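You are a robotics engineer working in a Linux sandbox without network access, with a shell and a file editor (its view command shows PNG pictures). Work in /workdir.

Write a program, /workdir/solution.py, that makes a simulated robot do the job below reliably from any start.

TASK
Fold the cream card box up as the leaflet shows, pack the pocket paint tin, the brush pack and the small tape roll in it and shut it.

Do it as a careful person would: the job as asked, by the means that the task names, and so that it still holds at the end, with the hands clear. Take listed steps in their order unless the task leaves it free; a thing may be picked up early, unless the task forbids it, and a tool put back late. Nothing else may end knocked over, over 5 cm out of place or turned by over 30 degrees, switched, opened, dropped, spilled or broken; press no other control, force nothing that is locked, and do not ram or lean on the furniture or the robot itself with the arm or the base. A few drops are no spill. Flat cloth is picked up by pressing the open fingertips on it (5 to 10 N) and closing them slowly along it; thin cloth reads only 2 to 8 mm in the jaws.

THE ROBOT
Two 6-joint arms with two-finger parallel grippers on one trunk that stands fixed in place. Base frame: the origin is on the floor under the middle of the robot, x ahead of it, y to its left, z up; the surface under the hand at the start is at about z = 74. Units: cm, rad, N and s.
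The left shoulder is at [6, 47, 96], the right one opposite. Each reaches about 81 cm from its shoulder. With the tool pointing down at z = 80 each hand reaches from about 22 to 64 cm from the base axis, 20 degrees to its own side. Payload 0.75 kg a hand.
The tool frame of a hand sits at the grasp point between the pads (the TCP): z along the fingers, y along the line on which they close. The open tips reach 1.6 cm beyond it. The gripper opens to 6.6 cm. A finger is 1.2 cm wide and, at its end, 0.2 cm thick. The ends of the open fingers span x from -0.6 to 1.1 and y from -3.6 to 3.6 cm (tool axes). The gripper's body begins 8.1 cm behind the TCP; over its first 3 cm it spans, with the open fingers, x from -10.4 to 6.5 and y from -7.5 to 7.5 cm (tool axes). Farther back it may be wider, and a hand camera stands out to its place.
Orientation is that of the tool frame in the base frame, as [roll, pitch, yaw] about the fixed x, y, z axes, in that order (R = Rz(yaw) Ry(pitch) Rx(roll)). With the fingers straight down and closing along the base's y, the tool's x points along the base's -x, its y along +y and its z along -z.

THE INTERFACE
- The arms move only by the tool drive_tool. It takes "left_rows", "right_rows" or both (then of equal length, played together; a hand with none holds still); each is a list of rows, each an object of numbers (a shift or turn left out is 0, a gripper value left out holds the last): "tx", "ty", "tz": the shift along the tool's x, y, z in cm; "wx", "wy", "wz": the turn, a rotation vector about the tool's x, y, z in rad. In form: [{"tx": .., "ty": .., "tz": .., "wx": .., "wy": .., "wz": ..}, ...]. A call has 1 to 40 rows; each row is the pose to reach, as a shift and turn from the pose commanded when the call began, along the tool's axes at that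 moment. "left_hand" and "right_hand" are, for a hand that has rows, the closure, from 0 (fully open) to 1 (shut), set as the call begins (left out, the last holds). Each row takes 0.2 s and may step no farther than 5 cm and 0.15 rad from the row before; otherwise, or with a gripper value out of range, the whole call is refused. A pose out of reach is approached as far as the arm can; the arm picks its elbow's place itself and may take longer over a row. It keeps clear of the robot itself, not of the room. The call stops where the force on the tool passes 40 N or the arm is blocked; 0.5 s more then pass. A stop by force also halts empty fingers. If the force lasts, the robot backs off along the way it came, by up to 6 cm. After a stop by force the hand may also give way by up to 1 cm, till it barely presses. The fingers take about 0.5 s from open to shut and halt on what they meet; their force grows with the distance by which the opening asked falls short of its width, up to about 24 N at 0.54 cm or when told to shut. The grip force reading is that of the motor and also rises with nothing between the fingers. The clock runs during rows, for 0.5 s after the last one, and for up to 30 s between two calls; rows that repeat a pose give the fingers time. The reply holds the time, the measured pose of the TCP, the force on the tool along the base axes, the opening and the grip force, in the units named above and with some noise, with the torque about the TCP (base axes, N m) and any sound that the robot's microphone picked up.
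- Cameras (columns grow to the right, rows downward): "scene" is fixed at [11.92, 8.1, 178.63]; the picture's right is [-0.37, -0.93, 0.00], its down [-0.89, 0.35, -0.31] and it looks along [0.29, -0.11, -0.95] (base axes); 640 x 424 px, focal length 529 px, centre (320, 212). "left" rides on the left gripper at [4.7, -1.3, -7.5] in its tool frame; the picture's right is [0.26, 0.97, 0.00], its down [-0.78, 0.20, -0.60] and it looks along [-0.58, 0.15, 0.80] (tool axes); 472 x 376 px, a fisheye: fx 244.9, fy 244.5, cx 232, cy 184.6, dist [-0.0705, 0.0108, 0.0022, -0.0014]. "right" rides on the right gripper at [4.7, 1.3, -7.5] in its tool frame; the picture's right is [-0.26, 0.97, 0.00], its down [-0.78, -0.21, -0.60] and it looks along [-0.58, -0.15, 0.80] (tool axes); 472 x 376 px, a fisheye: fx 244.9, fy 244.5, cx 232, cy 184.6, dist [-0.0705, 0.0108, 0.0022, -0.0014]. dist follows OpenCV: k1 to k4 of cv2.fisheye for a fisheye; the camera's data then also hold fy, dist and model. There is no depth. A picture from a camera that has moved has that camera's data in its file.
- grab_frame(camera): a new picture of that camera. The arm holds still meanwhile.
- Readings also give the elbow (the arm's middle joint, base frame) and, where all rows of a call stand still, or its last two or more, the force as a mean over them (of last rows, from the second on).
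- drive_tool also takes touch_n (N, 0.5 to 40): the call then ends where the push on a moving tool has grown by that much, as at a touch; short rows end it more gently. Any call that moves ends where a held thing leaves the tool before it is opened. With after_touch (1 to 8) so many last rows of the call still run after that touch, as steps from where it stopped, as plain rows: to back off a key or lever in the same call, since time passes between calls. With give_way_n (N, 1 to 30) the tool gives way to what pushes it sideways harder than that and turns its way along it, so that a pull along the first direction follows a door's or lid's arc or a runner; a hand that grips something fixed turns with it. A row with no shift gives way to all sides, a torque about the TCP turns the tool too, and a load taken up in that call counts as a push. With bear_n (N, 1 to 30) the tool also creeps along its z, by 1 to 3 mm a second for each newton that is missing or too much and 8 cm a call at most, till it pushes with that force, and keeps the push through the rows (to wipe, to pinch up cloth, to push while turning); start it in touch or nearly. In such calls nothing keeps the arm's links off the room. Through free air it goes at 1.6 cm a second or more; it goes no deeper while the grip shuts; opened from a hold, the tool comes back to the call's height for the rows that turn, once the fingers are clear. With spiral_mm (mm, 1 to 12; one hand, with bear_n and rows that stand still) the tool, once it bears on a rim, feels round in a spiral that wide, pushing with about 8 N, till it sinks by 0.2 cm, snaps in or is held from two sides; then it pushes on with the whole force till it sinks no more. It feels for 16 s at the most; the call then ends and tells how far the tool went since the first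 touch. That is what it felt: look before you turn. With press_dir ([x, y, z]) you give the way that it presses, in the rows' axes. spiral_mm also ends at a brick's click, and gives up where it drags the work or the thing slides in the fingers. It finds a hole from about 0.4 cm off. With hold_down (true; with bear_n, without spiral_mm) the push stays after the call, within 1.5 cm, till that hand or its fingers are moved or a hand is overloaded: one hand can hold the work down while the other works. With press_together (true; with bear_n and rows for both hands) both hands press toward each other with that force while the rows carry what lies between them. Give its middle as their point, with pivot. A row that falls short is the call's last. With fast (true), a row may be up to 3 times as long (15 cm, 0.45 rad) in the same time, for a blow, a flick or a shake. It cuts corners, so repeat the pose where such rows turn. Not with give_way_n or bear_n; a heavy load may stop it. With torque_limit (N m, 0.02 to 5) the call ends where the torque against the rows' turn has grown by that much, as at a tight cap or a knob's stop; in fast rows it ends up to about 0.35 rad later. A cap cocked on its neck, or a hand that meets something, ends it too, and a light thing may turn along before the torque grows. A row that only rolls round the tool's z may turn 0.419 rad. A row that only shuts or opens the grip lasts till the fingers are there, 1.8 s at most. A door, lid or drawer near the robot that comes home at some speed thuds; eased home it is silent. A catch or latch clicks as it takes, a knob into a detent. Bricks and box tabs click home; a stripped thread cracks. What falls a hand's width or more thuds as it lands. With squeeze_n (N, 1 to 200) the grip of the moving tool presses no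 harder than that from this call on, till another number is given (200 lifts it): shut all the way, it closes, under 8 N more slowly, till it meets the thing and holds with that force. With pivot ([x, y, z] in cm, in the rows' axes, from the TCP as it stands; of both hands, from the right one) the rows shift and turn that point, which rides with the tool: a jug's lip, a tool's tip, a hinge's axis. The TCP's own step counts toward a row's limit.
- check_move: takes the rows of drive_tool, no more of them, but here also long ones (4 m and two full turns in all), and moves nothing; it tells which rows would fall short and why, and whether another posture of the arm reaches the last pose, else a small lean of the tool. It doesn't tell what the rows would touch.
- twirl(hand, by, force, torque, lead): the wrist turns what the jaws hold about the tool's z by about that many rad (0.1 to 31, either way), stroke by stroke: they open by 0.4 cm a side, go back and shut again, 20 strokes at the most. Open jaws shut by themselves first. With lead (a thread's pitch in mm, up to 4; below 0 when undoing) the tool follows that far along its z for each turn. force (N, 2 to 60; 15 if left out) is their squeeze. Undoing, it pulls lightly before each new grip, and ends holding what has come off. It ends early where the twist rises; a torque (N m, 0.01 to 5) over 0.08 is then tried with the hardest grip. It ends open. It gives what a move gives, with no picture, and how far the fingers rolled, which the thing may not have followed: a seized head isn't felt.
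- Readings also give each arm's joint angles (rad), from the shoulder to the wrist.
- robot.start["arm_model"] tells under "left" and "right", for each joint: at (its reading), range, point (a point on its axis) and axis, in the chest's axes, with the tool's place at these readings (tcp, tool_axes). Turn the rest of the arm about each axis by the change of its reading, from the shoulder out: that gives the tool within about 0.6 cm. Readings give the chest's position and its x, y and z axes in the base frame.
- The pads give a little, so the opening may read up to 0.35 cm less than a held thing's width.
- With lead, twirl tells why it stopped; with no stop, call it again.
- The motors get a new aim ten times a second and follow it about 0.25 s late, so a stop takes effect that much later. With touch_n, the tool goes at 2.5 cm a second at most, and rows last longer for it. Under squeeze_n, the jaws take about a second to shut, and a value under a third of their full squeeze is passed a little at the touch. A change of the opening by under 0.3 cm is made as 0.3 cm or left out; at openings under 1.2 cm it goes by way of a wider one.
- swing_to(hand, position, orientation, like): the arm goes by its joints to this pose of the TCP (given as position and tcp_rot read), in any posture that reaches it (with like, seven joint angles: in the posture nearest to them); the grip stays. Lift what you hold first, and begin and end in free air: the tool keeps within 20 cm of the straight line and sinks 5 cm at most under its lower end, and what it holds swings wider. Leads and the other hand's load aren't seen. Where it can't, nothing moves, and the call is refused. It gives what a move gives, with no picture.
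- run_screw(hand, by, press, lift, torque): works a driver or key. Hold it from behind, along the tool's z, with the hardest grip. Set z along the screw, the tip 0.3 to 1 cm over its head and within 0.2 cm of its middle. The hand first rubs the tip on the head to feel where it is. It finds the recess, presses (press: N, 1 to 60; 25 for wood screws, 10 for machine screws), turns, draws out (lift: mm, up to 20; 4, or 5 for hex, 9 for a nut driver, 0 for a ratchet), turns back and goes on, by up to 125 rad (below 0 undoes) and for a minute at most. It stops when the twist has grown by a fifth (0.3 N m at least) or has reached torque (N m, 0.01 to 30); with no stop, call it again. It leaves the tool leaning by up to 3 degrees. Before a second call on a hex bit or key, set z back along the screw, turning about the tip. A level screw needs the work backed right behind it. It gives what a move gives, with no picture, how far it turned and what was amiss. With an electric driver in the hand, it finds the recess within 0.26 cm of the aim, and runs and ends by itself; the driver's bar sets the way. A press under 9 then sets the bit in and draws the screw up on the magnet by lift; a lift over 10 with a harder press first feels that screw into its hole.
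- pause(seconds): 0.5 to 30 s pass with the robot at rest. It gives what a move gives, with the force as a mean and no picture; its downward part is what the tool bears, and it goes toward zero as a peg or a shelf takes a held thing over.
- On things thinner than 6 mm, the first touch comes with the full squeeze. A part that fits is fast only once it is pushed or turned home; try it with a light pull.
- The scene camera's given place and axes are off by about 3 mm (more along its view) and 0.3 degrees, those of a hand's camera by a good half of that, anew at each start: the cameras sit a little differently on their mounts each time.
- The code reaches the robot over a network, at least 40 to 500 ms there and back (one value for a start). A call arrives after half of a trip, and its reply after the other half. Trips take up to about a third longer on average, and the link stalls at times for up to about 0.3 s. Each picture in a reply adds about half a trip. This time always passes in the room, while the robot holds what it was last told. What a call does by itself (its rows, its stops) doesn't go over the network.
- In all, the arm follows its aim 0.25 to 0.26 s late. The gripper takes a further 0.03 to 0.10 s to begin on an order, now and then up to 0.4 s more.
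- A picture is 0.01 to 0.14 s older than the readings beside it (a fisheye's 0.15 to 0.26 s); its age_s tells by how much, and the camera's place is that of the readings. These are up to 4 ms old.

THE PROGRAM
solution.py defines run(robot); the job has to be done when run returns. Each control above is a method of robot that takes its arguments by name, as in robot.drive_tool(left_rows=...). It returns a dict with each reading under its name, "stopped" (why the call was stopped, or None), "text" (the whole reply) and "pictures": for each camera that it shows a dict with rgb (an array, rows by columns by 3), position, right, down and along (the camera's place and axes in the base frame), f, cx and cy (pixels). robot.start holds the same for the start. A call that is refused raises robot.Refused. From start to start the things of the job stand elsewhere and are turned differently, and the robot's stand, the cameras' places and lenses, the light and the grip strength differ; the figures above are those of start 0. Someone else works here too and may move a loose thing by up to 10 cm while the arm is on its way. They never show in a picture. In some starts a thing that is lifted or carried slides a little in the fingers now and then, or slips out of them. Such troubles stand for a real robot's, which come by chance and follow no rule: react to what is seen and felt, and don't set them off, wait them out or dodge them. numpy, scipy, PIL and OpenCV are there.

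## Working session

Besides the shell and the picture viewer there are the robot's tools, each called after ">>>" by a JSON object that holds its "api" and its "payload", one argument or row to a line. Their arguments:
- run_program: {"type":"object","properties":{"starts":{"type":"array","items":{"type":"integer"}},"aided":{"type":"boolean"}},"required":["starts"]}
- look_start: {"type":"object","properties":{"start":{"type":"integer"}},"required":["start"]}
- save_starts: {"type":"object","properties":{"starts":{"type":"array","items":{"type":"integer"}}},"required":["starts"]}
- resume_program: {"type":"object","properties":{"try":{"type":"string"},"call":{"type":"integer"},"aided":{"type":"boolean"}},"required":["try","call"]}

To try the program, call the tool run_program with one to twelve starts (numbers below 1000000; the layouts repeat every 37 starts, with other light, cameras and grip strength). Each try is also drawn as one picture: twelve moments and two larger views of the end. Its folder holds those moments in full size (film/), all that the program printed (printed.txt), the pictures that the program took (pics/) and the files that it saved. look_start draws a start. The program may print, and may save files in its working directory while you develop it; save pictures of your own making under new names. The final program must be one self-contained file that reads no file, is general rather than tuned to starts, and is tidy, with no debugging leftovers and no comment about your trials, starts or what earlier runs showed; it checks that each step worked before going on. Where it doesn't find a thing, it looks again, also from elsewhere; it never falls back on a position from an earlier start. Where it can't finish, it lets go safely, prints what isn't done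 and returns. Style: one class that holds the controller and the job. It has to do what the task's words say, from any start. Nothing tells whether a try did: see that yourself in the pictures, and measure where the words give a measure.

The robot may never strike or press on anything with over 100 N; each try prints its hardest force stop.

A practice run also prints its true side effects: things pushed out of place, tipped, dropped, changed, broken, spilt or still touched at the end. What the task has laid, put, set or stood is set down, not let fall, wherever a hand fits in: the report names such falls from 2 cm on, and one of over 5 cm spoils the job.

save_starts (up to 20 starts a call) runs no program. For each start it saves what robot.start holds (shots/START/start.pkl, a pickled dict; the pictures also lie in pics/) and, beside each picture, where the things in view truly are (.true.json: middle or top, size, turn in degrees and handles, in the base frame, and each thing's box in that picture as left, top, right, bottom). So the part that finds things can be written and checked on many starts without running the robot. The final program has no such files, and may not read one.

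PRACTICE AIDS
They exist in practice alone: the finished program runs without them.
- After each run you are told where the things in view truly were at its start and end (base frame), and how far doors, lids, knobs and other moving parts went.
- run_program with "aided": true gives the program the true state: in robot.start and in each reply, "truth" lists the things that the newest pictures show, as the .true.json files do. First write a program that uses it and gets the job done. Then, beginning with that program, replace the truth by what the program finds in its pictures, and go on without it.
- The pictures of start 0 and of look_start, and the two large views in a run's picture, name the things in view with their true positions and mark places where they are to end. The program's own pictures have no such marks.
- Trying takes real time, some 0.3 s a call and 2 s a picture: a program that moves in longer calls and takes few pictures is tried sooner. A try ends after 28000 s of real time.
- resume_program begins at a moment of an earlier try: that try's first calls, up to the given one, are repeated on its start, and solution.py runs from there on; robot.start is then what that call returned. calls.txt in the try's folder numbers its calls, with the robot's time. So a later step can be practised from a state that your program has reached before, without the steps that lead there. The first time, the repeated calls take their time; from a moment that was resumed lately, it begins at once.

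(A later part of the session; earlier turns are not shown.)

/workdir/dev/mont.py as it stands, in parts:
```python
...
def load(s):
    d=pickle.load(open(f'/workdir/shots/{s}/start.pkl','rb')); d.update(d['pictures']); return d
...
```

>>> {"api": "run_program", "payload": {
  "starts": [10],
  "aided": true
}}

```text
start 10: the program ran to its end; ended at 23 s after 18 calls; force stops 0; side effects: none; picture: runs/003_start10/film.png
truly, at the start (base frame, cm): cream card box middle [44.5, 18.7, 74.1], turned -6.0 degrees; pocket paint tin middle [59.6, -8.5, 74.8], turned -31.0 degrees; cream card box inside top [44.6, 18.9, 74.3], turned -6.0 degrees; brush pack middle [49.6, -9.4, 74.8], turned 98.0 degrees; small tape roll middle [61.6, -18.3, 74.9], turned 123.0 degrees; cream card box inner wall middle [42.9, 2.6, 74.1], turned to 0.0 degrees (shut 90.0, open 0.0); cream card box wall top middle [43.2, 5.3, 74.1], turned to -0.0 degrees (shut 90.0, open 0.0); cream card box left front ear middle [32.4, 9.1, 74.1], turned to -0.0 degrees (shut 90.0, open 0.0); cream card box left side middle [33.5, 19.8, 74.1], turned to 0.0 degrees (shut 90.0, open 0.0); cream card box front wall middle [43.5, 8.1, 74.1], turned to -0.0 degrees (shut 90.0, open 0.0); cream card box left back ear middle [34.6, 30.3, 74.1], turned to 0.0 degrees (shut 90.0, open 0.0); cream card box right front ear middle [54.5, 6.9, 74.1], turned to -0.0 degrees (shut 90.0, open 0.0); cream card box back wall middle [45.6, 29.3, 74.1], turned to -0.0 degrees (shut 90.0, open 0.0); cream card box right side middle [55.6, 17.6, 74.1], turned to 0.0 degrees (shut 90.0, open 0.0); cream card box left lid wing middle [36.6, 40.6, 74.1], turned to 0.0 degrees (shut 90.0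, open 0.0); cream card box right back ear middle [56.6, 28.1, 74.1], turned to 0.0 degrees (shut 90.0, open 0.0)
truly, at the end (base frame, cm): cream card box middle [44.5, 18.7, 74.1], turned -6.0 degrees; pocket paint tin middle [59.6, -8.5, 74.8], turned -31.0 degrees; cream card box inside top [44.6, 18.9, 74.3], turned -6.0 degrees; brush pack middle [49.6, -9.4, 74.8], turned 98.0 degrees; small tape roll middle [61.6, -18.3, 74.9], turned 123.0 degrees; cream card box left back ear middle [34.6, 30.3, 74.1], turned to 0.0 degrees (shut 90.0, open 0.0); cream card box back wall middle [45.6, 29.3, 74.1], turned to -0.0 degrees (shut 90.0, open 0.0); cream card box left lid wing middle [36.6, 40.6, 74.1], turned to 0.0 degrees (shut 90.0, open 0.0); cream card box lid middle [46.6, 39.3, 74.1], turned to 0.0 degrees (shut 90.0, open 0.0); cream card box left side middle [33.5, 19.8, 74.1], turned to 0.0 degrees (shut 90.0, open 0.0); cream card box right back ear middle [56.6, 28.1, 74.1], turned to 0.0 degrees (shut 90.0, open 0.0); cream card box right lid wing middle [56.7, 38.6, 74.1], turned to 0.0 degrees (shut 90.0, open 0.0); cream card box right side middle [55.6, 17.6, 74.1], turned to 0.0 degrees (shut 90.0, open 0.0); cream card box lid flap middle [47.6, 48.9, 74.1], turned to 0.0 degrees (shut 90.0, open 0.0); cream card box front wall middle [43.5, 8.1, 74.1], turned to -0.0 degrees (shut 90.0, open 0.0); cream card box left front ear middle [32.4, 9.1, 74.1], turned to -0.0 degrees (shut 90.0, open 0.0)
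truly, parts that move: cream card box inner wall turns from 90 (shut) to 0 (open) degrees: 0 at the start, 0 to 0 on the way, 0 at the end; cream card box wall top turns from 90 (shut) to 0 (open) degrees: -0 at the start, -0 to -0 on the way, -0 at the end; cream card box left front ear turns from 90 (shut) to 0 (open) degrees: -0 at the start, -0 to -0 on the way, -0 at the end; cream card box left side turns from 90 (shut) to 0 (open) degrees: 0 at the start, 0 to 0 on the way, 0 at the end; cream card box front wall turns from 90 (shut) to 0 (open) degrees: -0 at the start, -0 to -0 on the way, -0 at the end; cream card box left back ear turns from 90 (shut) to 0 (open) degrees: 0 at the start, 0 to 0 on the way, 0 at the end; cream card box right front ear turns from 90 (shut) to 0 (open) degrees: -0 at the start, -0 to -0 on the way, -0 at the end; cream card box back wall turns from 90 (shut) to 0 (open) degrees: -0 at the start, -0 to -0 on the way, -0 at the end
left joints allow a turn about the tool's z of", 'chest position', 'chest axes', 'truth', 'pictures'] []
left [40. 40. 92.] -> t: 20.9
left_position: [39.99, 39.77, 91.2]
left_tcp_rot: [-3.129, -0.463, 3.136]
left_force: [12.3, -1.9, -0.4]
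left_wrist_torque: [0.0, 0.23, 0.01]
left_finger_gap: 6.6
left_grasp_force: 0.1
left_joint angles: [0.164, 0.368, 0.0, 1.644, 0.082, 1.587, 0.143]
left_elbow: [22.1, 44.28, 121.88]
right_position: [27.89, -34.92, 103.85]
right_tcp_rot: [3.137, -0.004, 3.14]
right_force: [3.0, 2.3, 0.5]
right_wrist_torque: [0.07, -0.11, 0.01]
right_finger_gap: 6.6
right_grasp_force: 0.0
right_joint angles: [0.499, -0.356, 0.0, 2.007, 0.007, 1.492, 0.499]
right_elbow: [1.7, -49.32, 126.2]
left joints allow a turn about the tool's z of: [3.142, -2.793]
chest position: [0.02, 0.0, 96.0]
chest axes: [[1.0, 0.0, 0.0], [0.0, 1.0, 0.0], [0.0, 0.0, 1.0]] ['stopped', 'text', 't', 'left_position', 'left_tcp_rot', 'left_force', 'left_wrist_torque', 'left_finger_gap', 'left_grasp_force', 'left_joint angles', 'left_elbow', 'right_position', 'right_tcp_rot', 'right_force', 'right_wrist_torque', 'right_finger_gap', 'right_grasp_force', 'right_joint angles', 'right_elbow', "left joints allow a turn about the tool's z of", 'chest position', 'chest axes', 'truth', 'pictures'] []
left [ 40.  30. 100.] -> t: 22.9
left_position: [39.91, 30.09, 98.95]
left_tcp_rot: [3.135, -0.04, -3.136]
left_force: [2.4, -0.1, -3.0]
left_wrist_torque: [0.1, 0.22, -0.03]
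left_finger_gap: 0.0
left_grasp_force: 20.9
left_joint angles: [0.456, 0.113, 0.0, 1.667, 0.012, 1.401, 0.457]
left_elbow: [14.39, 42.91, 125.1]
right_position: [27.88, -34.93, 103.85]
right_tcp_rot: [3.137, -0.004, 3.14]
right_force: [2.7, 2.0, 0.4]
right_wrist_torque: [0.03, -0.03, -0.03]
right_finger_gap: 6.6
right_grasp_force: 0.2
right_joint angles: [0.499, -0.358, 0.0, 2.007, 0.005, 1.492, 0.499]
right_elbow: [1.7, -49.41, 126.2]
left joints allow a turn about the tool's z of: [3.491, -2.443]
chest position: [0.02, 0.0, 96.0]
chest axes: [[1.0, 0.0, 0.0], [0.0, 1.0, 0.0], [0.0, 0.0, 1.0]] ['stopped', 'text', 't', 'left_position', 'left_tcp_rot', 'left_force', 'left_wrist_torque', 'left_finger_gap', 'left_grasp_force', 'left_joint angles', 'left_elbow', 'right_position', 'right_tcp_rot', 'right_force', 'right_wrist_torque', 'right_finger_gap', 'right_grasp_force', 'right_joint angles', 'right_elbow', "left joints allow a turn about the tool's z of", 'chest position', 'chest axes', 'truth', 'pictures'] []
```

```bash
cd /workdir/runs/003_start10; ls . pics film; head -c 5000 printed.txt; cat calls.txt
```

```text
.:
calls.txt
film
film.png
pics
printed.txt
solution.py

film:
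00_0s.png
01_6s.png
02_6s.png
03_6s.png
04_11s.png
05_11s.png
06_18s.png
07_18s.png
08_23s.png
09_23s.png
10_23s.png
11_23s.png

pics:
000_left.json
000_left.png
000_right.json
000_right.png
000_scene.json
000_scene.png
004_scene.json
004_scene.png
006_left.json
006_left.png
008_left.json
008_left.png
011_left.json
011_left.png
013_left.json
013_left.png
016_left.json
016_left.png
018_left.json
018_left.png
021_left.json
021_left.png
022_scene.json
022_scene.png
/workdir/runs/003_start10 solution.py True
['Refused', 'start']
[{'name': 'cream card box', 'centre': [44.5, 18.7, 74.1], 'size': [17.3, 16.3, 0.3], 'yaw': -6.0, 'tilt': 0, 'foot_top_z': [74.0, 74.3]}, {'name': 'pocket paint tin', 'centre': [59.6, -8.5, 74.8], 'size': [9.0, 4.6, 1.7], 'yaw': -31.0, 'tilt': 0, 'foot_top_z': [74.0, 75.7]}, {'name': 'cream card box inside', 'top': [44.6, 18.9, 74.3], 'size': [14.6, 12.6], 'yaw': -6.0}, {'name': 'brush pack', 'centre': [49.6, -9.4, 74.8], 'size': [10.5, 3.4, 1.6], 'yaw': 98.0, 'tilt': 0, 'foot_top_z': [74.0, 75.6]}, {'name': 'small tape roll', 'centre': [61.6, -18.3, 74.9], 'size': [5.1, 5.1, 1.8], 'yaw': 123.0, 'tilt': 0, 'foot_top_z': [74.0, 75.8]}, {'name': 'cream card box inner wall', 'centre': [42.9, 2.6, 74.1], 'handles': [[42.7, 1.0, 74.1]], 'moves': 'turns', 'axis': [-0.99, 0.1, 0.0], 'pivot': [43.1, 5.0, 74.1], 'now': 0.0, 'shut_open': [90.0, 0.0]}, {'name': 'cream card box wall top', 'centre': [43.2, 5.3, 74.1], 'moves': 'turns', 'axis': [-0.99, 0.1, 0.0], 'pivot': [43.2, 5.7, 74.1], 'now': -0.0, 'shut_open': [90.0, 0.0]}, {'name': 'cream card box left front ear', 'centre': [32.4, 9.1, 74.1], 'handles': [[33.2, 6.8, 74.1]], 'moves': 'turns', 'axis': [-0.99, 0.1, 0.0], 'pivot': [32.6, 12.0, 74.1], 'now': -0.0, 'shut_open': [90.0, 0.0]}, {'name': 'cream card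 box left side', 'centre': [33.5, 19.8, 74.1], 'moves': 'turns', 'axis': [0.1, 0.99, 0.0], 'pivot': [35.9, 19.6, 74.1], 'now': 0.0, 'shut_open': [90.0, 0.0]}, {'name': 'cream card box front wall', 'centre': [43.5, 8.1, 74.1], 'moves': 'turns', 'axis': [-0.99, 0.1, 0.0], 'pivot': [43.7, 10.6, 74.1], 'now': -0.0, 'shut_open': [90.0, 0.0]}, {'name': 'cream card box left back ear', 'centre': [34.6, 30.3, 74.1], 'handles': [[35.8, 32.3, 74.1]], 'moves': 'turns', 'axis': [0.99, -0.1, 0.0], 'pivot': [34.2, 27.6, 74.1], 'now': 0.0, 'shut_open': [90.0, 0.0]}, {'name': 'cream card box right front ear', 'centre': [54.5, 6.9, 74.1], 'handles': [[53.8, 4.7, 74.1]], 'moves': 'turns', 'axis': [-0.99, 0.1, 0.0], 'pivot': [54.9, 9.8, 74.1], 'now': -0.0, 'shut_open': [90.0, 0.0]}, {'name': 'cream card box back wall', 'centre': [45.6, 29.3, 74.1], 'moves': 'turns', 'axis': [0.99, -0.1, 0.0], 'pivot': [45.4, 26.8, 74.1], 'now': -0.0, 'shut_open': [90.0, 0.0]}, {'name': 'cream card box right side', 'centre': [55.6, 17.6, 74.1], 'moves': 'turns', 'axis': [-0.1, -0.99, 0.0], 'pivot': [53.1, 17.8, 74.1], 'now': 0.0, 'shut_open': [90.0, 0.0]}, {'name': 'cream card box left lid wing', 'centre': [36.6, 40.6, 74.1], 'handles': [[35.3, 41.9, 74.1]], 'moves': 'turns', 'axis': [0.1, 0.99, 0.0], 'pivot': [38.5, 40.2, 74.1], 'now': 0.0, 'shut_open': [90.0, 0.0]}, {'name': 'cream card box right back ear', 'centre': [56.6, 28.1, 74.1], 'handles': [[56.4, 30.2, 74.1]], 'moves': 'turns', 'axis': [0.99, -0.1, 0.0], 'pivot': [56.4, 25.3, 74.1], 'now': 0.0, 'shut_open': [90.0, 0.0]}]
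left [ 28.  45. 104.] -> t: 3.2
left_position: [28.24, 44.89, 103.75]
left_tcp_rot: [-3.129, -0.005, 3.138]
left_force: [9.0, -1.5, 3.1]
left_wrist_torque: [0.01, -0.27, 0.03]
left_finger_gap: 6.6
left_grasp_force: 0.2
left_joint angles: [0.084, -0.443, 0.0, 2.079, 0.012, 1.511, 0.079]
left_elbow: [-1.5, 47.6, 125.7]
right_position: [39.85, -12.47, 96.75]
right_tcp_rot: [-3.136, -0.01, 3.141]
right_force: [1.8, 2.7, 0.7]
right_wrist_torque: [-0.19, 0.12, 0.0]
right_finger_gap: 6.6
right_grasp_force: 0.2
right_joint angles: [0.794, 0.466, 0.0, 1.22, 0.005, 1.468, 0.791]
right_elbow: [19.19, -33.63, 120.11]
left joints allow a turn about the tool's z of: [3.142, -2.967]
chest position: [0.02, 0.0, 96.0]
chest axes: [[1.0, 0.0, 0.0], [0.0, 1.0, 0.0], [0.0, 0.0, 1.0]] ['stopped', 'text', 't', 'left_position', 'left_tcp_rot', 'left_force', 'left_wrist_torque', 'left_finger_gap', 'left_grasp_force', 'left_joint angles', 'left_elbow', 'right_position', 'right_tcp_rot', 'right_force', 'right_wrist_torque', 'right_finger_gap', 'right_grasp_force', 'right_joint angles', 'right_elbow', "left joints allow a turn about the tool's z of", 'chest position', 'chest axes', 'truth', 'pictures'] []
right [ 28. -35. 104.] -> t: 6.1
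left_position: [28.16, 44.99, 103.68]
left_tcp_rot: [-3.129, -0.009, -3.141]
left_force: [8.1, -0.9, 1.8]
left_wrist_torque: [0.05, -0.2, 0.05]
left_finger_gap: 6.6
left_grasp_force: 0.1
left_joint angles: [0.079, -0.445, 0.0, 2.082, 0.014, 1.513, 0.077]
left_elbow: [-1.52, 47.58, 125.6]
right_position: [28.09, -34.68, 103.9]
right_tcp_rot: [3.135, 0.002, -3.141]
right_force: [6.4, 3.4, 2.4]
right_wrist_torque: [0.17, -0.21, -0.07]
right_finger_gap: 6.6
right_grasp_force: 0.0
right_joint angles: [0.503, -0.351, 0.0, 2.0, 0.007, 1.489, 0.501]
right_elbow: [1.91, -49.29, 126.19]
right joints allow a turn about the tool's z of: [2.443, -3.491]
chest position: [0.02, 0.0, 96.0]
chest axes: [[1.0, 0.0, 0.0], [0.0, 1.0, 0.0], [0.0, 0.0, 1.0]] ['stopped', 'text', 't', 'left_position', 'left_tcp_rot', 'left_force', 'left_wrist_torque', 'left_finger_gap', 'left_1 3.2 s drive_tool
2 6.1 s drive_tool
3 6.2 s grab_frame
4 9.5 s drive_tool
5 9.6 s grab_frame
6 11.1 s drive_tool
7 11.3 s grab_frame
8 13.1 s drive_tool
9 13.2 s grab_frame
10 15.4 s drive_tool
11 15.6 s grab_frame
12 17.7 s drive_tool
13 17.8 s grab_frame
14 20.9 s drive_tool
15 21.0 s grab_frame
16 22.9 s drive_tool
17 23.1 s grab_frame
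18 23.2 s grab_frame
```

View /workdir/runs/003_start10/film.png

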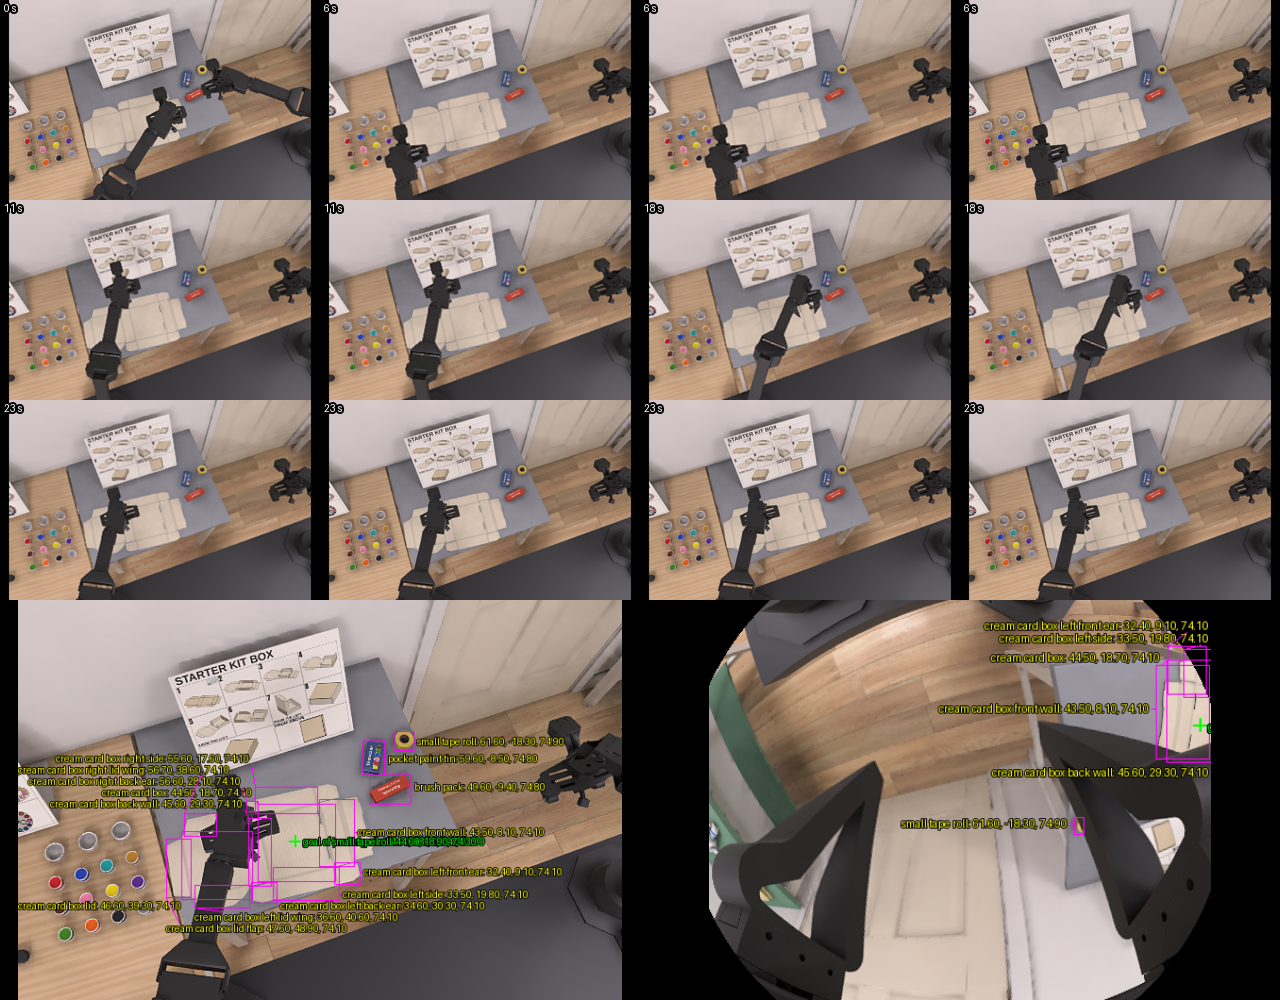

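```bash
cd /workdir/runs/003_start10/pics; python3 - <<'E'
import cv2,numpy as np
ims=[cv2.resize(cv2.imread(f'{n:03d}_left.png')[::-1,::-1],None,fx=1.4,fy=1.4,interpolation=cv2.INTER_CUBIC) for n in (6,8,11,13,16,21)]
cv2.imwrite('/workdir/dev/a.png',np.vstack([np.hstack(ims[:3]),np.hstack(ims[3:])]))
E
```

```text
(no output)
```

View /workdir/dev/a.png

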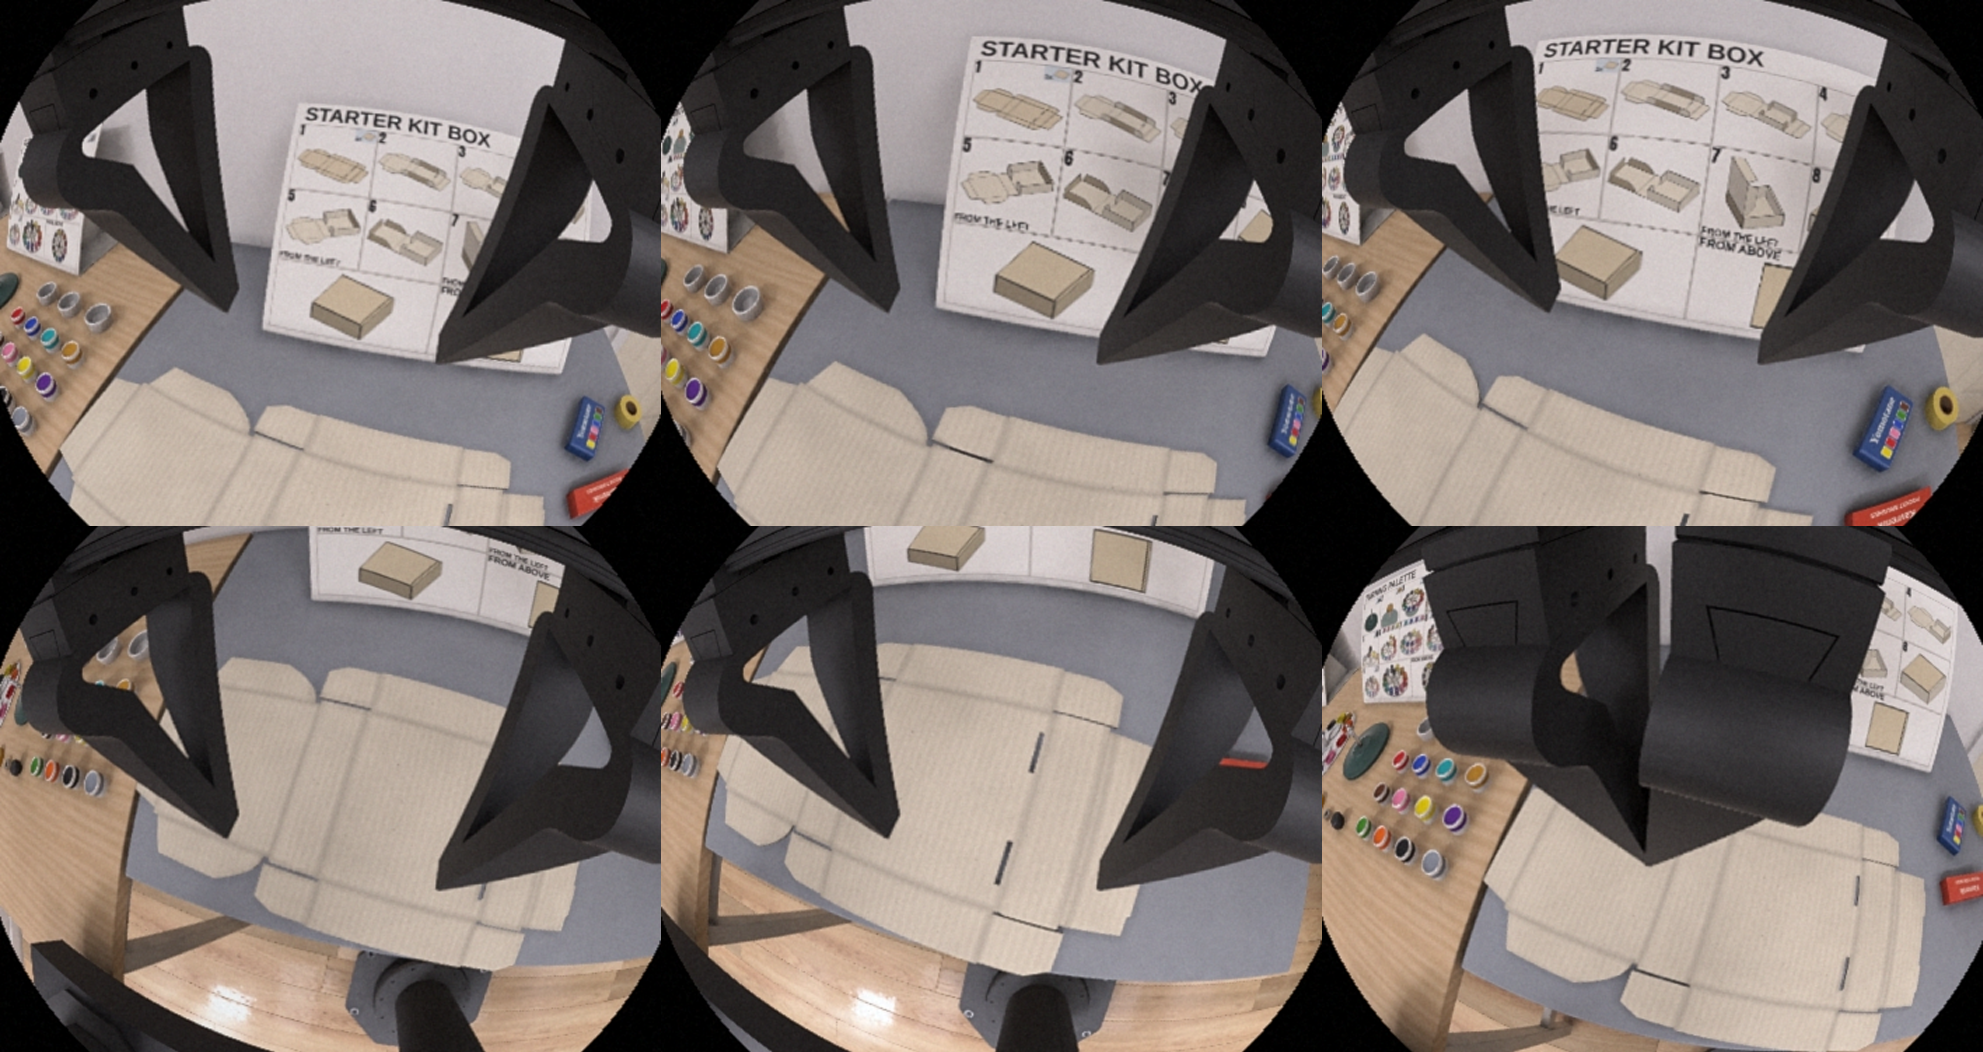

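```bash
cd /workdir; pip list 2>/dev/null | head -60; which gcc g++ cc; cat > dev/cam.py <<'E'
import numpy as np, cv2, json, pickle
def loadpic(path):
    c=json.load(open(path+'.json'))
    for k in('position','right','down','along','dist'):
        if k in c: c[k]=np.array(c[k])
    c['rgb']=cv2.imread(path+'.png')[:,:,::-1].copy()
    return c
def camR(c):
    R=np.stack([c['right'],c['down'],c['along']],1); u,_,v=np.linalg.svd(R); return u@v
def project(c,P):
    Q=(np.asarray(P,float)-c['position'])@camR(c)
    if c.get('model')=='fisheye':
        r=np.hypot(Q[...,0],Q[...,1])+1e-9; th=np.arctan2(r,Q[...,2]); k=c['dist']
        td=th*(1+k[0]*th**2+k[1]*th**4+k[2]*th**6+k[3]*th**8)
        return np.stack([c['cx']+c['f']*td*Q[...,0]/r,c['cy']+c['fy']*td*Q[...,1]/r],-1)
    return np.stack([c['cx']+c['f']*Q[...,0]/Q[...,2],c['cy']+c['f']*Q[...,1]/Q[...,2]],-1)
def rays(c,px):
    px=np.asarray(px,float)
    x=(px[...,0]-c['cx'])/c['f']; y=(px[...,1]-c['cy'])/c.get('fy',c['f'])
    if c.get('model')=='fisheye':
        td=np.hypot(x,y)+1e-9; th=td.copy(); k=c['dist']
        for _ in range(12): th=td/(1+k[0]*th**2+k[1]*th**4+k[2]*th**6+k[3]*th**8)
        d=np.stack([np.sin(th)*x/td,np.sin(th)*y/td,np.cos(th)],-1)
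    else:
        d=np.stack([x,y,np.ones_like(x)],-1); d/=np.linalg.norm(d,axis=-1,keepdims=True)
    return d@camR(c).T
def onz(c,px,z):
    d=rays(c,px); return c['position']+d*((z-c['position'][2])/d[...,2])[...,None]
def plane(c,o,a,b,na,nb):
    i,j=np.meshgrid(np.arange(na),np.arange(nb))
    P=np.asarray(o)+i[...,None]*np.asarray(a)+j[...,None]*np.asarray(b)
    px=project(c,P).astype(np.float32)
    return cv2.remap(c['rgb'],px[...,0],px[...,1],cv2.INTER_CUBIC)
def truth(s):
    th={}
    for c in ['scene','left','right']:
        for t in json.load(open(f'/workdir/shots/{s}/pics/000_{c}.true.json'))['things']: th[t['name'].replace('cream card box ','')]=t
    return th
E
cd dev; python3 - <<'E'
from cam import *
c=loadpic('/workdir/runs/003_start10/pics/004_scene')
print(onz(c,[[195,187],[356,136]],74.3))
import collections
acc=collections.defaultdict(list)
for s in range(20):
    th=truth(s); b=th['cream card box']; 
    # refine yaw from pivots
    a=np.radians(b['yaw']); o=np.array(b['centre'][:2])
    if 'lid' in th and 'inner wall' in th:
        d=np.array(th['lid']['centre'][:2])-th['inner wall']['centre'][:2]; a=np.arctan2(-d[0],d[1])
    M=np.array([[np.cos(a),np.sin(a)],[-np.sin(a),np.cos(a)]])
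    for n,t in th.items():
        if 'pivot' in t:
            acc[n].append(np.r_[M@(np.array(t['pivot'][:2])-o),M@(np.array(t['centre'][:2])-o),M@(np.array(t.get('handles',[t['centre']])[0][:2])-o),t['shut_open']])
for n in sorted(acc): print(n.ljust(18),len(acc[n]),np.round(np.mean(acc[n],0),2),np.round(np.std(acc[n],0).max(),2))
E
```

```text
[[69.90171647 36.48633657 74.3       ]
 [69.65241993 -6.95236233 74.3       ]]
back wall          20 [-1.000e-02  8.150e+00 -1.000e-02  1.063e+01 -1.000e-02  1.063e+01
  9.000e+01  0.000e+00] 0.05
front wall         20 [-0.000e+00 -8.160e+00  1.000e-02 -1.065e+01  1.000e-02 -1.065e+01
  9.000e+01  0.000e+00] 0.06
inner wall         18 [-0.000e+00 -1.376e+01  2.000e-02 -1.617e+01  0.000e+00 -1.778e+01
  9.000e+01  0.000e+00] 0.06
left back ear      20 [-11.18   7.81 -11.11  10.55 -10.13  12.64  90.     0.  ] 0.05
left front ear     20 [-11.18  -7.83 -11.09 -10.76 -10.1  -13.03  90.     0.  ] 0.07
left lid wing      15 [ -8.21  20.72 -10.11  21.   -11.53  22.14  90.     0.  ] 0.07
left side          20 [-8.650e+00 -1.000e-02 -1.112e+01 -1.000e-02 -1.112e+01 -1.000e-02
  9.000e+01  0.000e+00] 0.05
lid                18 [-1.000e-02  1.306e+01 -0.000e+00  2.072e+01 -0.000e+00  2.072e+01
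  9.000e+01  0.000e+00] 0.05
right back ear     15 [11.15  7.82 11.08 10.56 10.65 12.68 90.    0.  ] 0.06
right front ear    12 [ 11.2   -7.81  11.12 -10.73  10.68 -13.    90.     0.  ] 0.05
right lid wing     2 [ 8.15 20.76 10.01 21.06 11.45 22.17 90.    0.  ] 0.15
right side         20 [8.640e+00 0.000e+00 1.111e+01 1.000e-02 1.111e+01 1.000e-02 9.000e+01
 0.000e+00] 0.05
wall top           20 [ 1.000e-02 -1.306e+01  2.000e-02 -1.342e+01  2.000e-02 -1.342e+01
  9.000e+01  0.000e+00] 0.06which: no gcc in (/usr/local/sbin:/usr/local/bin:/usr/sbin:/usr/bin:/sbin:/bin)
which: no g++ in (/usr/local/sbin:/usr/local/bin:/usr/sbin:/usr/bin:/sbin:/bin)
which: no cc in (/usr/local/sbin:/usr/local/bin:/usr/sbin:/usr/bin:/sbin:/bin)
```

```bash
cd /workdir/dev; python3 -c "import matplotlib" ; python3 -c "import numba"; python3 -V; python3 - <<'E'
from cam import *
a=np.radians(-6); U=np.array([np.cos(a),np.sin(a),0]); V=np.array([-np.sin(a),np.cos(a),0]); O=np.array([44.5,18.7,74.3])
ims=[]
for n in ['004_scene','021_left']:
    c=loadpic('/workdir/runs/003_start10/pics/'+n); S=24
    im=plane(c,O+16*U+36*V,-V/S,-U/S,58*S,32*S)[:,:,::-1].copy()
    for v in range(-20,36,5): cv2.line(im,((36-v)*S,0),((36-v)*S,12),(0,0,255),1); cv2.putText(im,str(v),((36-v)*S,24),0,.5,(0,0,255))
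    for u in range(-15,16,5): cv2.line(im,(0,(16-u)*S),(12,(16-u)*S),(0,0,255),1); cv2.putText(im,str(u),(14,(16-u)*S),0,.5,(0,0,255))
    ims.append(im)
cv2.imwrite('a.png',np.vstack(ims))
E
```

```text
Python 3.13.15Traceback (most recent call last):
  File "<string>", line 1, in <module>
    import matplotlib
ModuleNotFoundError: No module named 'matplotlib'
Traceback (most recent call last):
  File "<string>", line 1, in <module>
    import numba
ModuleNotFoundError: No module named 'numba'
```

View /workdir/dev/a.png

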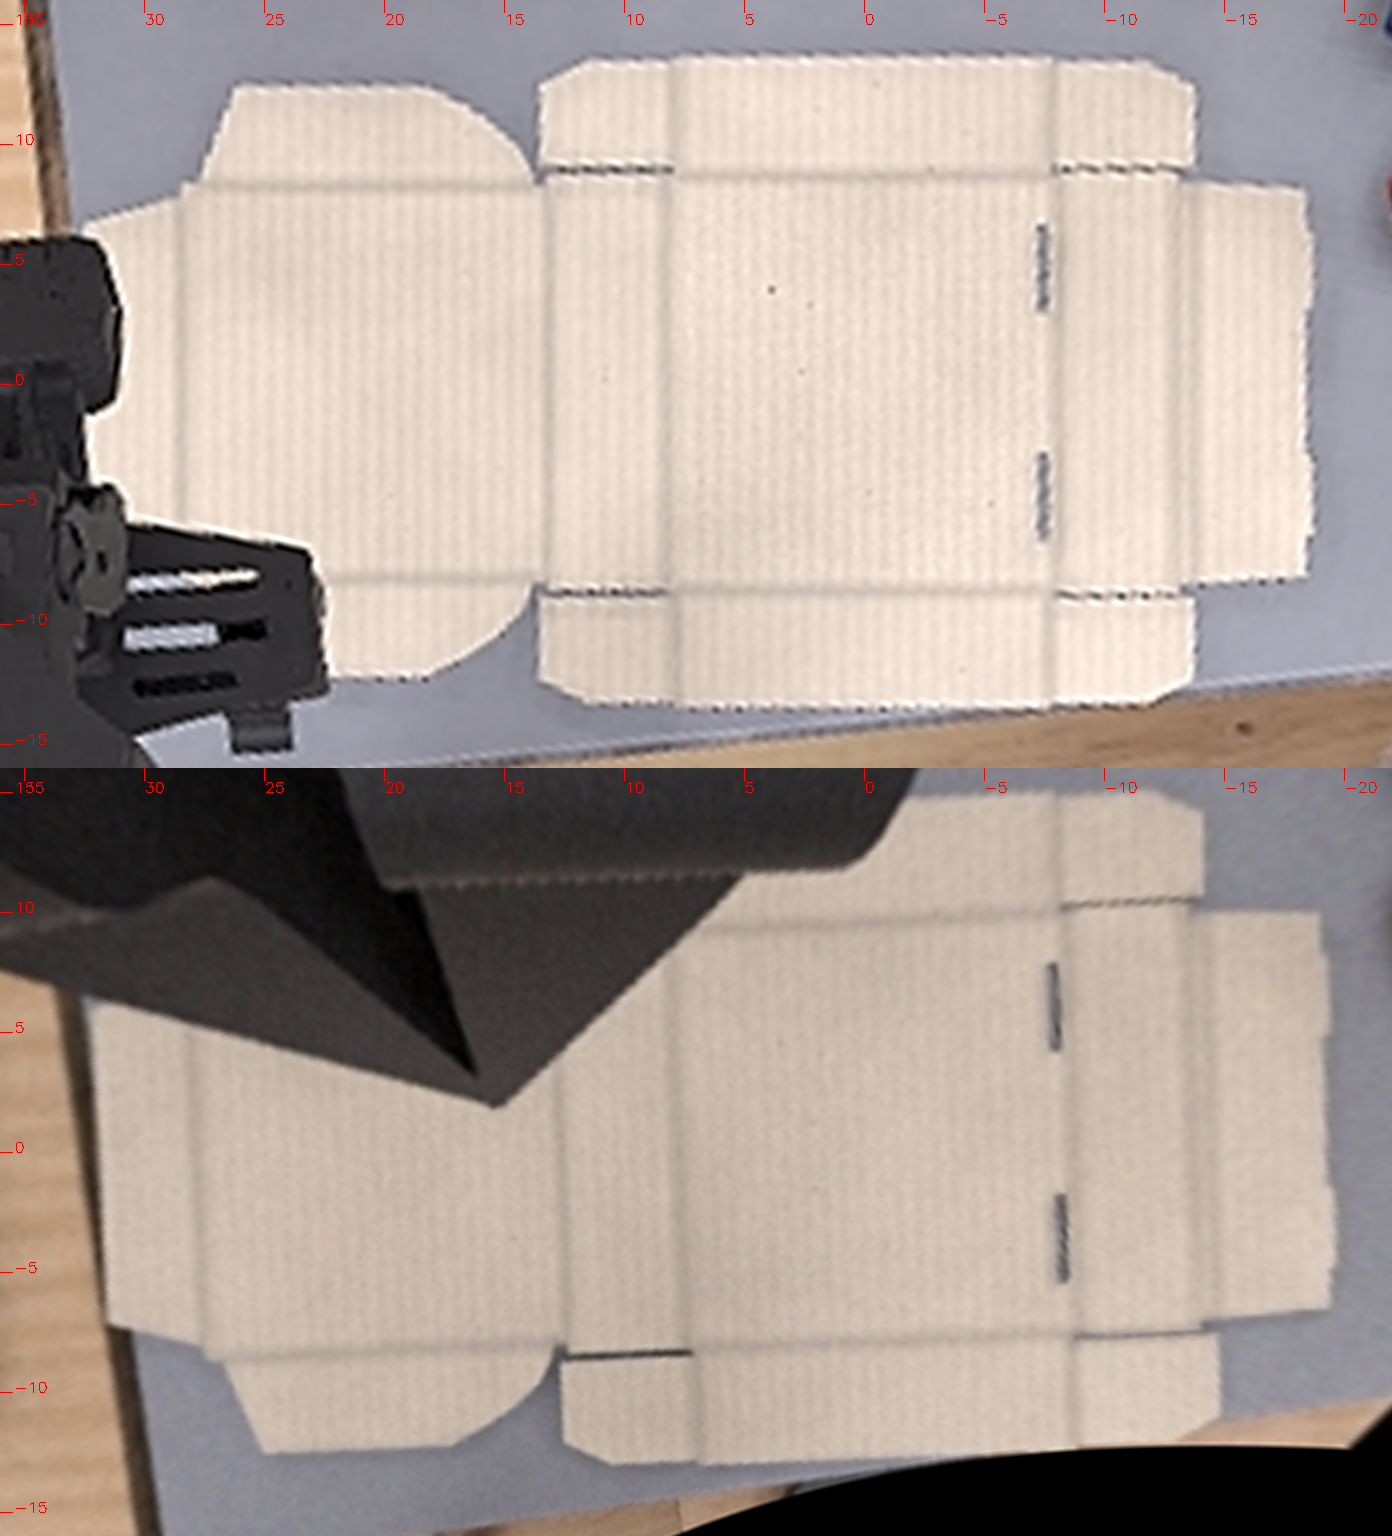

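```bash
cd /workdir/dev; cat > lib.py <<'E'
import numpy as np, cv2, pickle, json
from scipy.spatial.transform import Rotation as Rot
from cam import *
np.set_printoptions(precision=2,suppress=True,linewidth=200)
def rpy(r): return Rot.from_euler('xyz',r).as_matrix()
DOWN=np.diag([-1.,1,-1])
def Rx(d): return Rot.from_euler('x',d,degrees=True).as_matrix()
def Rz(d): return Rot.from_euler('z',d,degrees=True).as_matrix()
def Ry(d): return Rot.from_euler('y',d,degrees=True).as_matrix()
def rv(R): return Rot.from_matrix(R).as_rotvec()
def ex(w): return Rot.from_rotvec(w).as_matrix()
A=lambda *a: np.array(a,float)
H=('left','right')
class C:
    def __init__(s,robot,cmd=None):
        s.r=robot; s.last=robot.start; s.f=open('log.txt','w'); s.n=0
        s.cmd={h:s.meas(h) for h in H}
        if cmd: s.cmd=pickle.load(open(cmd,'rb'))
    def log(s,*a): print(*a,file=s.f,flush=True)
    def meas(s,h): return np.array(s.last[h+'_position']),rpy(s.last[h+'_tcp_rot'])
    def truth(s):
        return {t['name'].replace('cream card box ',''):t for t in s.last.get('truth',[])}
    def ang(s):
        t=s.truth(); b=t.get('cream card box',{})
        return ' '.join(''.join(w[0] for w in n.split())+('d' if n=='lid' else '')+f"={v['now']:.0f}" for n,v in sorted(t.items()) if 'now' in v and abs(v['now'])>0.6)+f" box{b.get('centre')} y{b.get('yaw')} t{b.get('tilt')}"
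    def done(s,r,hs,tag=''):
        s.last=r; s.n+=1
        pickle.dump(s.cmd,open(f'cmd{s.n}.pkl','wb'))
        m=f"#{s.n} {tag} t{r['t']}"
        for h in hs:
            p,R=s.meas(h); m+=f" {h[0]} p{p} e{p-s.cmd[h][0]} a{np.degrees(rv(R@s.cmd[h][1].T)).round(1)} F{np.array(r[h+'_force']).round(1)} g{r[h+'_finger_gap']}"
        extra=[l for l in r['text'].split('\n') if not l.startswith(('t:','left_','right_','chest','left joints','right joints'))]
        s.log(m,s.ang(),r['stopped'] or '',*extra)
    def path(s,ways,step=2.5,turn=.12,tag='',**k):
        """ways: {hand:[(p,R),...]} equal numbers of waypoints"""
        n=max(len(w) for w in ways.values()); seq={h:[] for h in ways}; prev={h:s.cmd[h] for h in ways}
        for i in range(n):
            m=1
            for h in ways:
                p,R=ways[h][min(i,len(ways[h])-1)]
                m=max(m,int(np.ceil(np.linalg.norm(p-prev[h][0])/step-1e-6)),int(np.ceil(np.linalg.norm(rv(prev[h][1].T@R))/turn-1e-6)))
            for h in ways:
                p,R=ways[h][min(i,len(ways[h])-1)]; p0,R0=prev[h]; w=rv(R0.T@R)
                seq[h]+=[(p0+(p-p0)*(j+1)/m,R0@ex(w*(j+1)/m)) for j in range(m)]; prev[h]=(np.array(p,float),R)
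        N=len(next(iter(seq.values())))
        for i in range(0,N,40):
            a={}
            for h in ways:
                p0,R0=s.cmd[h]
                a[h+'_rows']=[dict(zip(['tx','ty','tz','wx','wy','wz'],map(float,np.r_[R0.T@(p-p0),rv(R0.T@R)]))) for p,R in seq[h][i:i+40]]
            r=s.r.drive_tool(**a,**k)
            for h in ways: s.cmd[h]=seq[h][i:i+40][-1]
            s.done(r,list(ways),tag)
            if r['stopped']: break
        return r
    def go(s,h,p,R=None,hand=None,**k):
        if R is None: R=s.cmd[h][1]
        if hand is not None: k[h+'_hand']=hand
        return s.path({h:[(np.array(p,float),R)]},**k)
    def rel(s,h,d,**k): return s.go(h,s.cmd[h][0]+d,**k)
    def pic(s,cam,name=None):
        r=s.r.grab_frame(camera=cam); s.done(r,[],'pic '+cam); c=r['pictures'][cam]
        if name: cv2.imwrite(name+'.png',c['rgb'][:,:,::-1])
        return c
    def box(s):
        b=s.truth()['cream card box']; s.O=A(b['centre'][0],b['centre'][1],74); s.B=Rz(b['yaw'])
    def P(s,u,v,w=0): return s.O+s.B@A(u,v,w)
def tool(lean,az,ydir):
    """fingers lean degrees off straight down, wrist toward azimuth az; tool y as near as may be to azimuth ydir"""
    R0=Rz(ydir-90)@DOWN
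    a=np.radians(az); return ex(np.radians(lean)*A(-np.sin(a),np.cos(a),0))@R0
E
cd ..; cat > solution.py <<'E'
import sys; sys.path.insert(0,'/workdir/dev')
from lib import *
def run(robot):
    c=C(robot); c.box()
    c.go('left',c.P(0,6,8),tool(25,110,90+20),hand=1.0)
    for z in [4,3,2.5,2.2,1.9,1.6,1.3,1.0,0.5,0,-0.5,0,0.5,1,1.5,2,2.5,3,4]:
        c.go('left',c.P(0,6,z))
    c.go('left',c.P(0,6,0),touch_n=3,step=.5,tag='touch')
    c.rel('left',A(0,0,0),tag='still')
    c.rel('left',A(0,0,2),tag='up2')
    c.path({'left':[c.cmd['left']]*10},bear_n=8,hold_down=True,tag='bear')
    c.go('right',c.P(0,-22,10),tool(40,-90,90))
    c.done(c.last,['left'])
    c.pic('right'); c.pic('scene'); c.pic('left')
    c.rel('left',A(0,0,3),tag='up3')
    for i in range(6): c.rel('left',A(0.2,0,0),tag='x')
    for i in range(6): c.rel('left',A(-0.2,0,0),tag='x')
    for i in range(4): c.rel('left',A(0,0.2,0),tag='y')
    for i in range(4): c.rel('left',A(0,-0.2,0),tag='y')
E
```

```text
(no output)
```

>>> {"api": "run_program", "payload": {
  "starts": [13],
  "aided": true
}}

```text
start 13: the program crashed; ended at 35 s after 26 calls; force stops 0; side effects: kit box is still touched; picture: runs/004_start13/film.png
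truly, at the start (base frame, cm): cream card box middle [39.9, 2.0, 74.1], turned 0.0 degrees; pocket paint tin middle [62.4, -29.0, 74.8], turned -166.0 degrees; cream card box inside top [39.9, 2.2, 74.3], turned 0.0 degrees; brush pack middle [41.8, -26.2, 74.8], turned 32.0 degrees; small tape roll middle [28.0, -22.1, 74.9], turned 157.0 degrees; cream card box left side middle [28.8, 2.1, 74.1], turned to 0.0 degrees (shut 90.0, open 0.0); cream card box front wall middle [39.9, -8.6, 74.1], turned to -0.0 degrees (shut 90.0, open 0.0); cream card box back wall middle [39.9, 12.7, 74.1], turned to -0.0 degrees (shut 90.0, open 0.0); cream card box left front ear middle [28.8, -8.7, 74.1], turned to -0.0 degrees (shut 90.0, open 0.0); cream card box left back ear middle [28.8, 12.7, 74.1], turned to 0.0 degrees (shut 90.0, open 0.0); cream card box wall top middle [39.9, -11.4, 74.1], turned to -0.0 degrees (shut 90.0, open 0.0); cream card box right side middle [51.0, 2.0, 74.1], turned to 0.0 degrees (shut 90.0, open 0.0); cream card box inner wall middle [39.9, -14.1, 74.1], turned to 0.0 degrees (shut 90.0, open 0.0); cream card box right front ear middle [51.0, -8.7, 74.1], turned to -0.0 degrees (shut 90.0, open 0.0); cream card box right back ear middle [51.0, 12.6, 74.1], turned to 0.0 degrees (shut 90.0, open 0.0); cream card box lid middle [40.0, 22.8, 74.1], turned to 0.0 degrees (shut 90.0, open 0.0)
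truly, at the end (base frame, cm): cream card box middle [40.2, 1.7, 74.1], turned 0.0 degrees; pocket paint tin middle [62.4, -29.0, 74.8], turned -166.0 degrees; cream card box inside top [40.2, 1.8, 74.3], turned 0.0 degrees; brush pack middle [41.8, -26.2, 74.8], turned 32.0 degrees; small tape roll middle [28.0, -22.1, 74.9], turned 157.0 degrees; cream card box back wall middle [40.2, 12.3, 74.1], turned to 0.0 degrees (shut 90.0, open 0.0); cream card box right side middle [51.3, 1.7, 74.2], turned to 0.0 degrees (shut 90.0, open 0.0); cream card box inner wall middle [40.1, -14.5, 74.2], turned to 0.0 degrees (shut 90.0, open 0.0); cream card box right back ear middle [51.3, 12.2, 74.2], turned to 0.0 degrees (shut 90.0, open 0.0); cream card box left side middle [29.0, 1.7, 74.2], turned to 0.0 degrees (shut 90.0, open 0.0); cream card box wall top middle [40.1, -11.7, 74.2], turned to 0.0 degrees (shut 90.0, open 0.0); cream card box left back ear middle [29.1, 12.3, 74.2], turned to 0.0 degrees (shut 90.0, open 0.0); cream card box front wall middle [40.1, -9.0, 74.2], turned to 0.0 degrees (shut 90.0, open 0.0); cream card box lid middle [40.2, 22.4, 74.1], turned to -0.0 degrees (shut 90.0, open 0.0); cream card box right front ear middle [51.2, -9.1, 74.2], turned to 0.0 degrees (shut 90.0, open 0.0); cream card box right lid wing middle [50.3, 22.7, 74.2], turned to 0.0 degrees (shut 90.0, open 0.0)
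truly, parts that move: cream card box left side turns from 90 (shut) to 0 (open) degrees: 0 at the start, 0 to 0 on the way, 0 at the end; cream card box front wall turns from 90 (shut) to 0 (open) degrees: -0 at the start, -0 to -0 on the way, 0 at the end; cream card box back wall turns from 90 (shut) to 0 (open) degrees: -0 at the start, -0 to -0 on the way, 0 at the end; cream card box left front ear turns from 90 (shut) to 0 (open) degrees: -0 at the start, -0 to -0 on the way, -0 at the end; cream card box left back ear turns from 90 (shut) to 0 (open) degrees: 0 at the start, 0 to 0 on the way, 0 at the end; cream card box wall top turns from 90 (shut) to 0 (open) degrees: -0 at the start, -0 to -0 on the way, 0 at the end; cream card box right side turns from 90 (shut) to 0 (open) degrees: 0 at the start, 0 to 0 on the way, 0 at the end; cream card box inner wall turns from 90 (shut) to 0 (open) degrees: 0 at the start, 0 to 0 on the way, 0 at the end
Traceback (most recent call last):
  File "solution.py", line 14, in run
    c.pic('right'); c.pic('scene'); c.pic('left')
    ~~~~~^^^^^^^^^
  File "/workdir/dev/lib.py", line 62, in pic
    r=s.r.grab_frame(camera=cam); s.done(r,[],'pic '+cam); c=r['pictures'][cam]
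                                  ~~~~~~^^^^^^^^^^^^^^^^^
  File "/workdir/dev/lib.py", line 29, in done
    m=f"#{s.n} {tag} t{r['t']}"
                       ~^^^^^
KeyError: 't'
```

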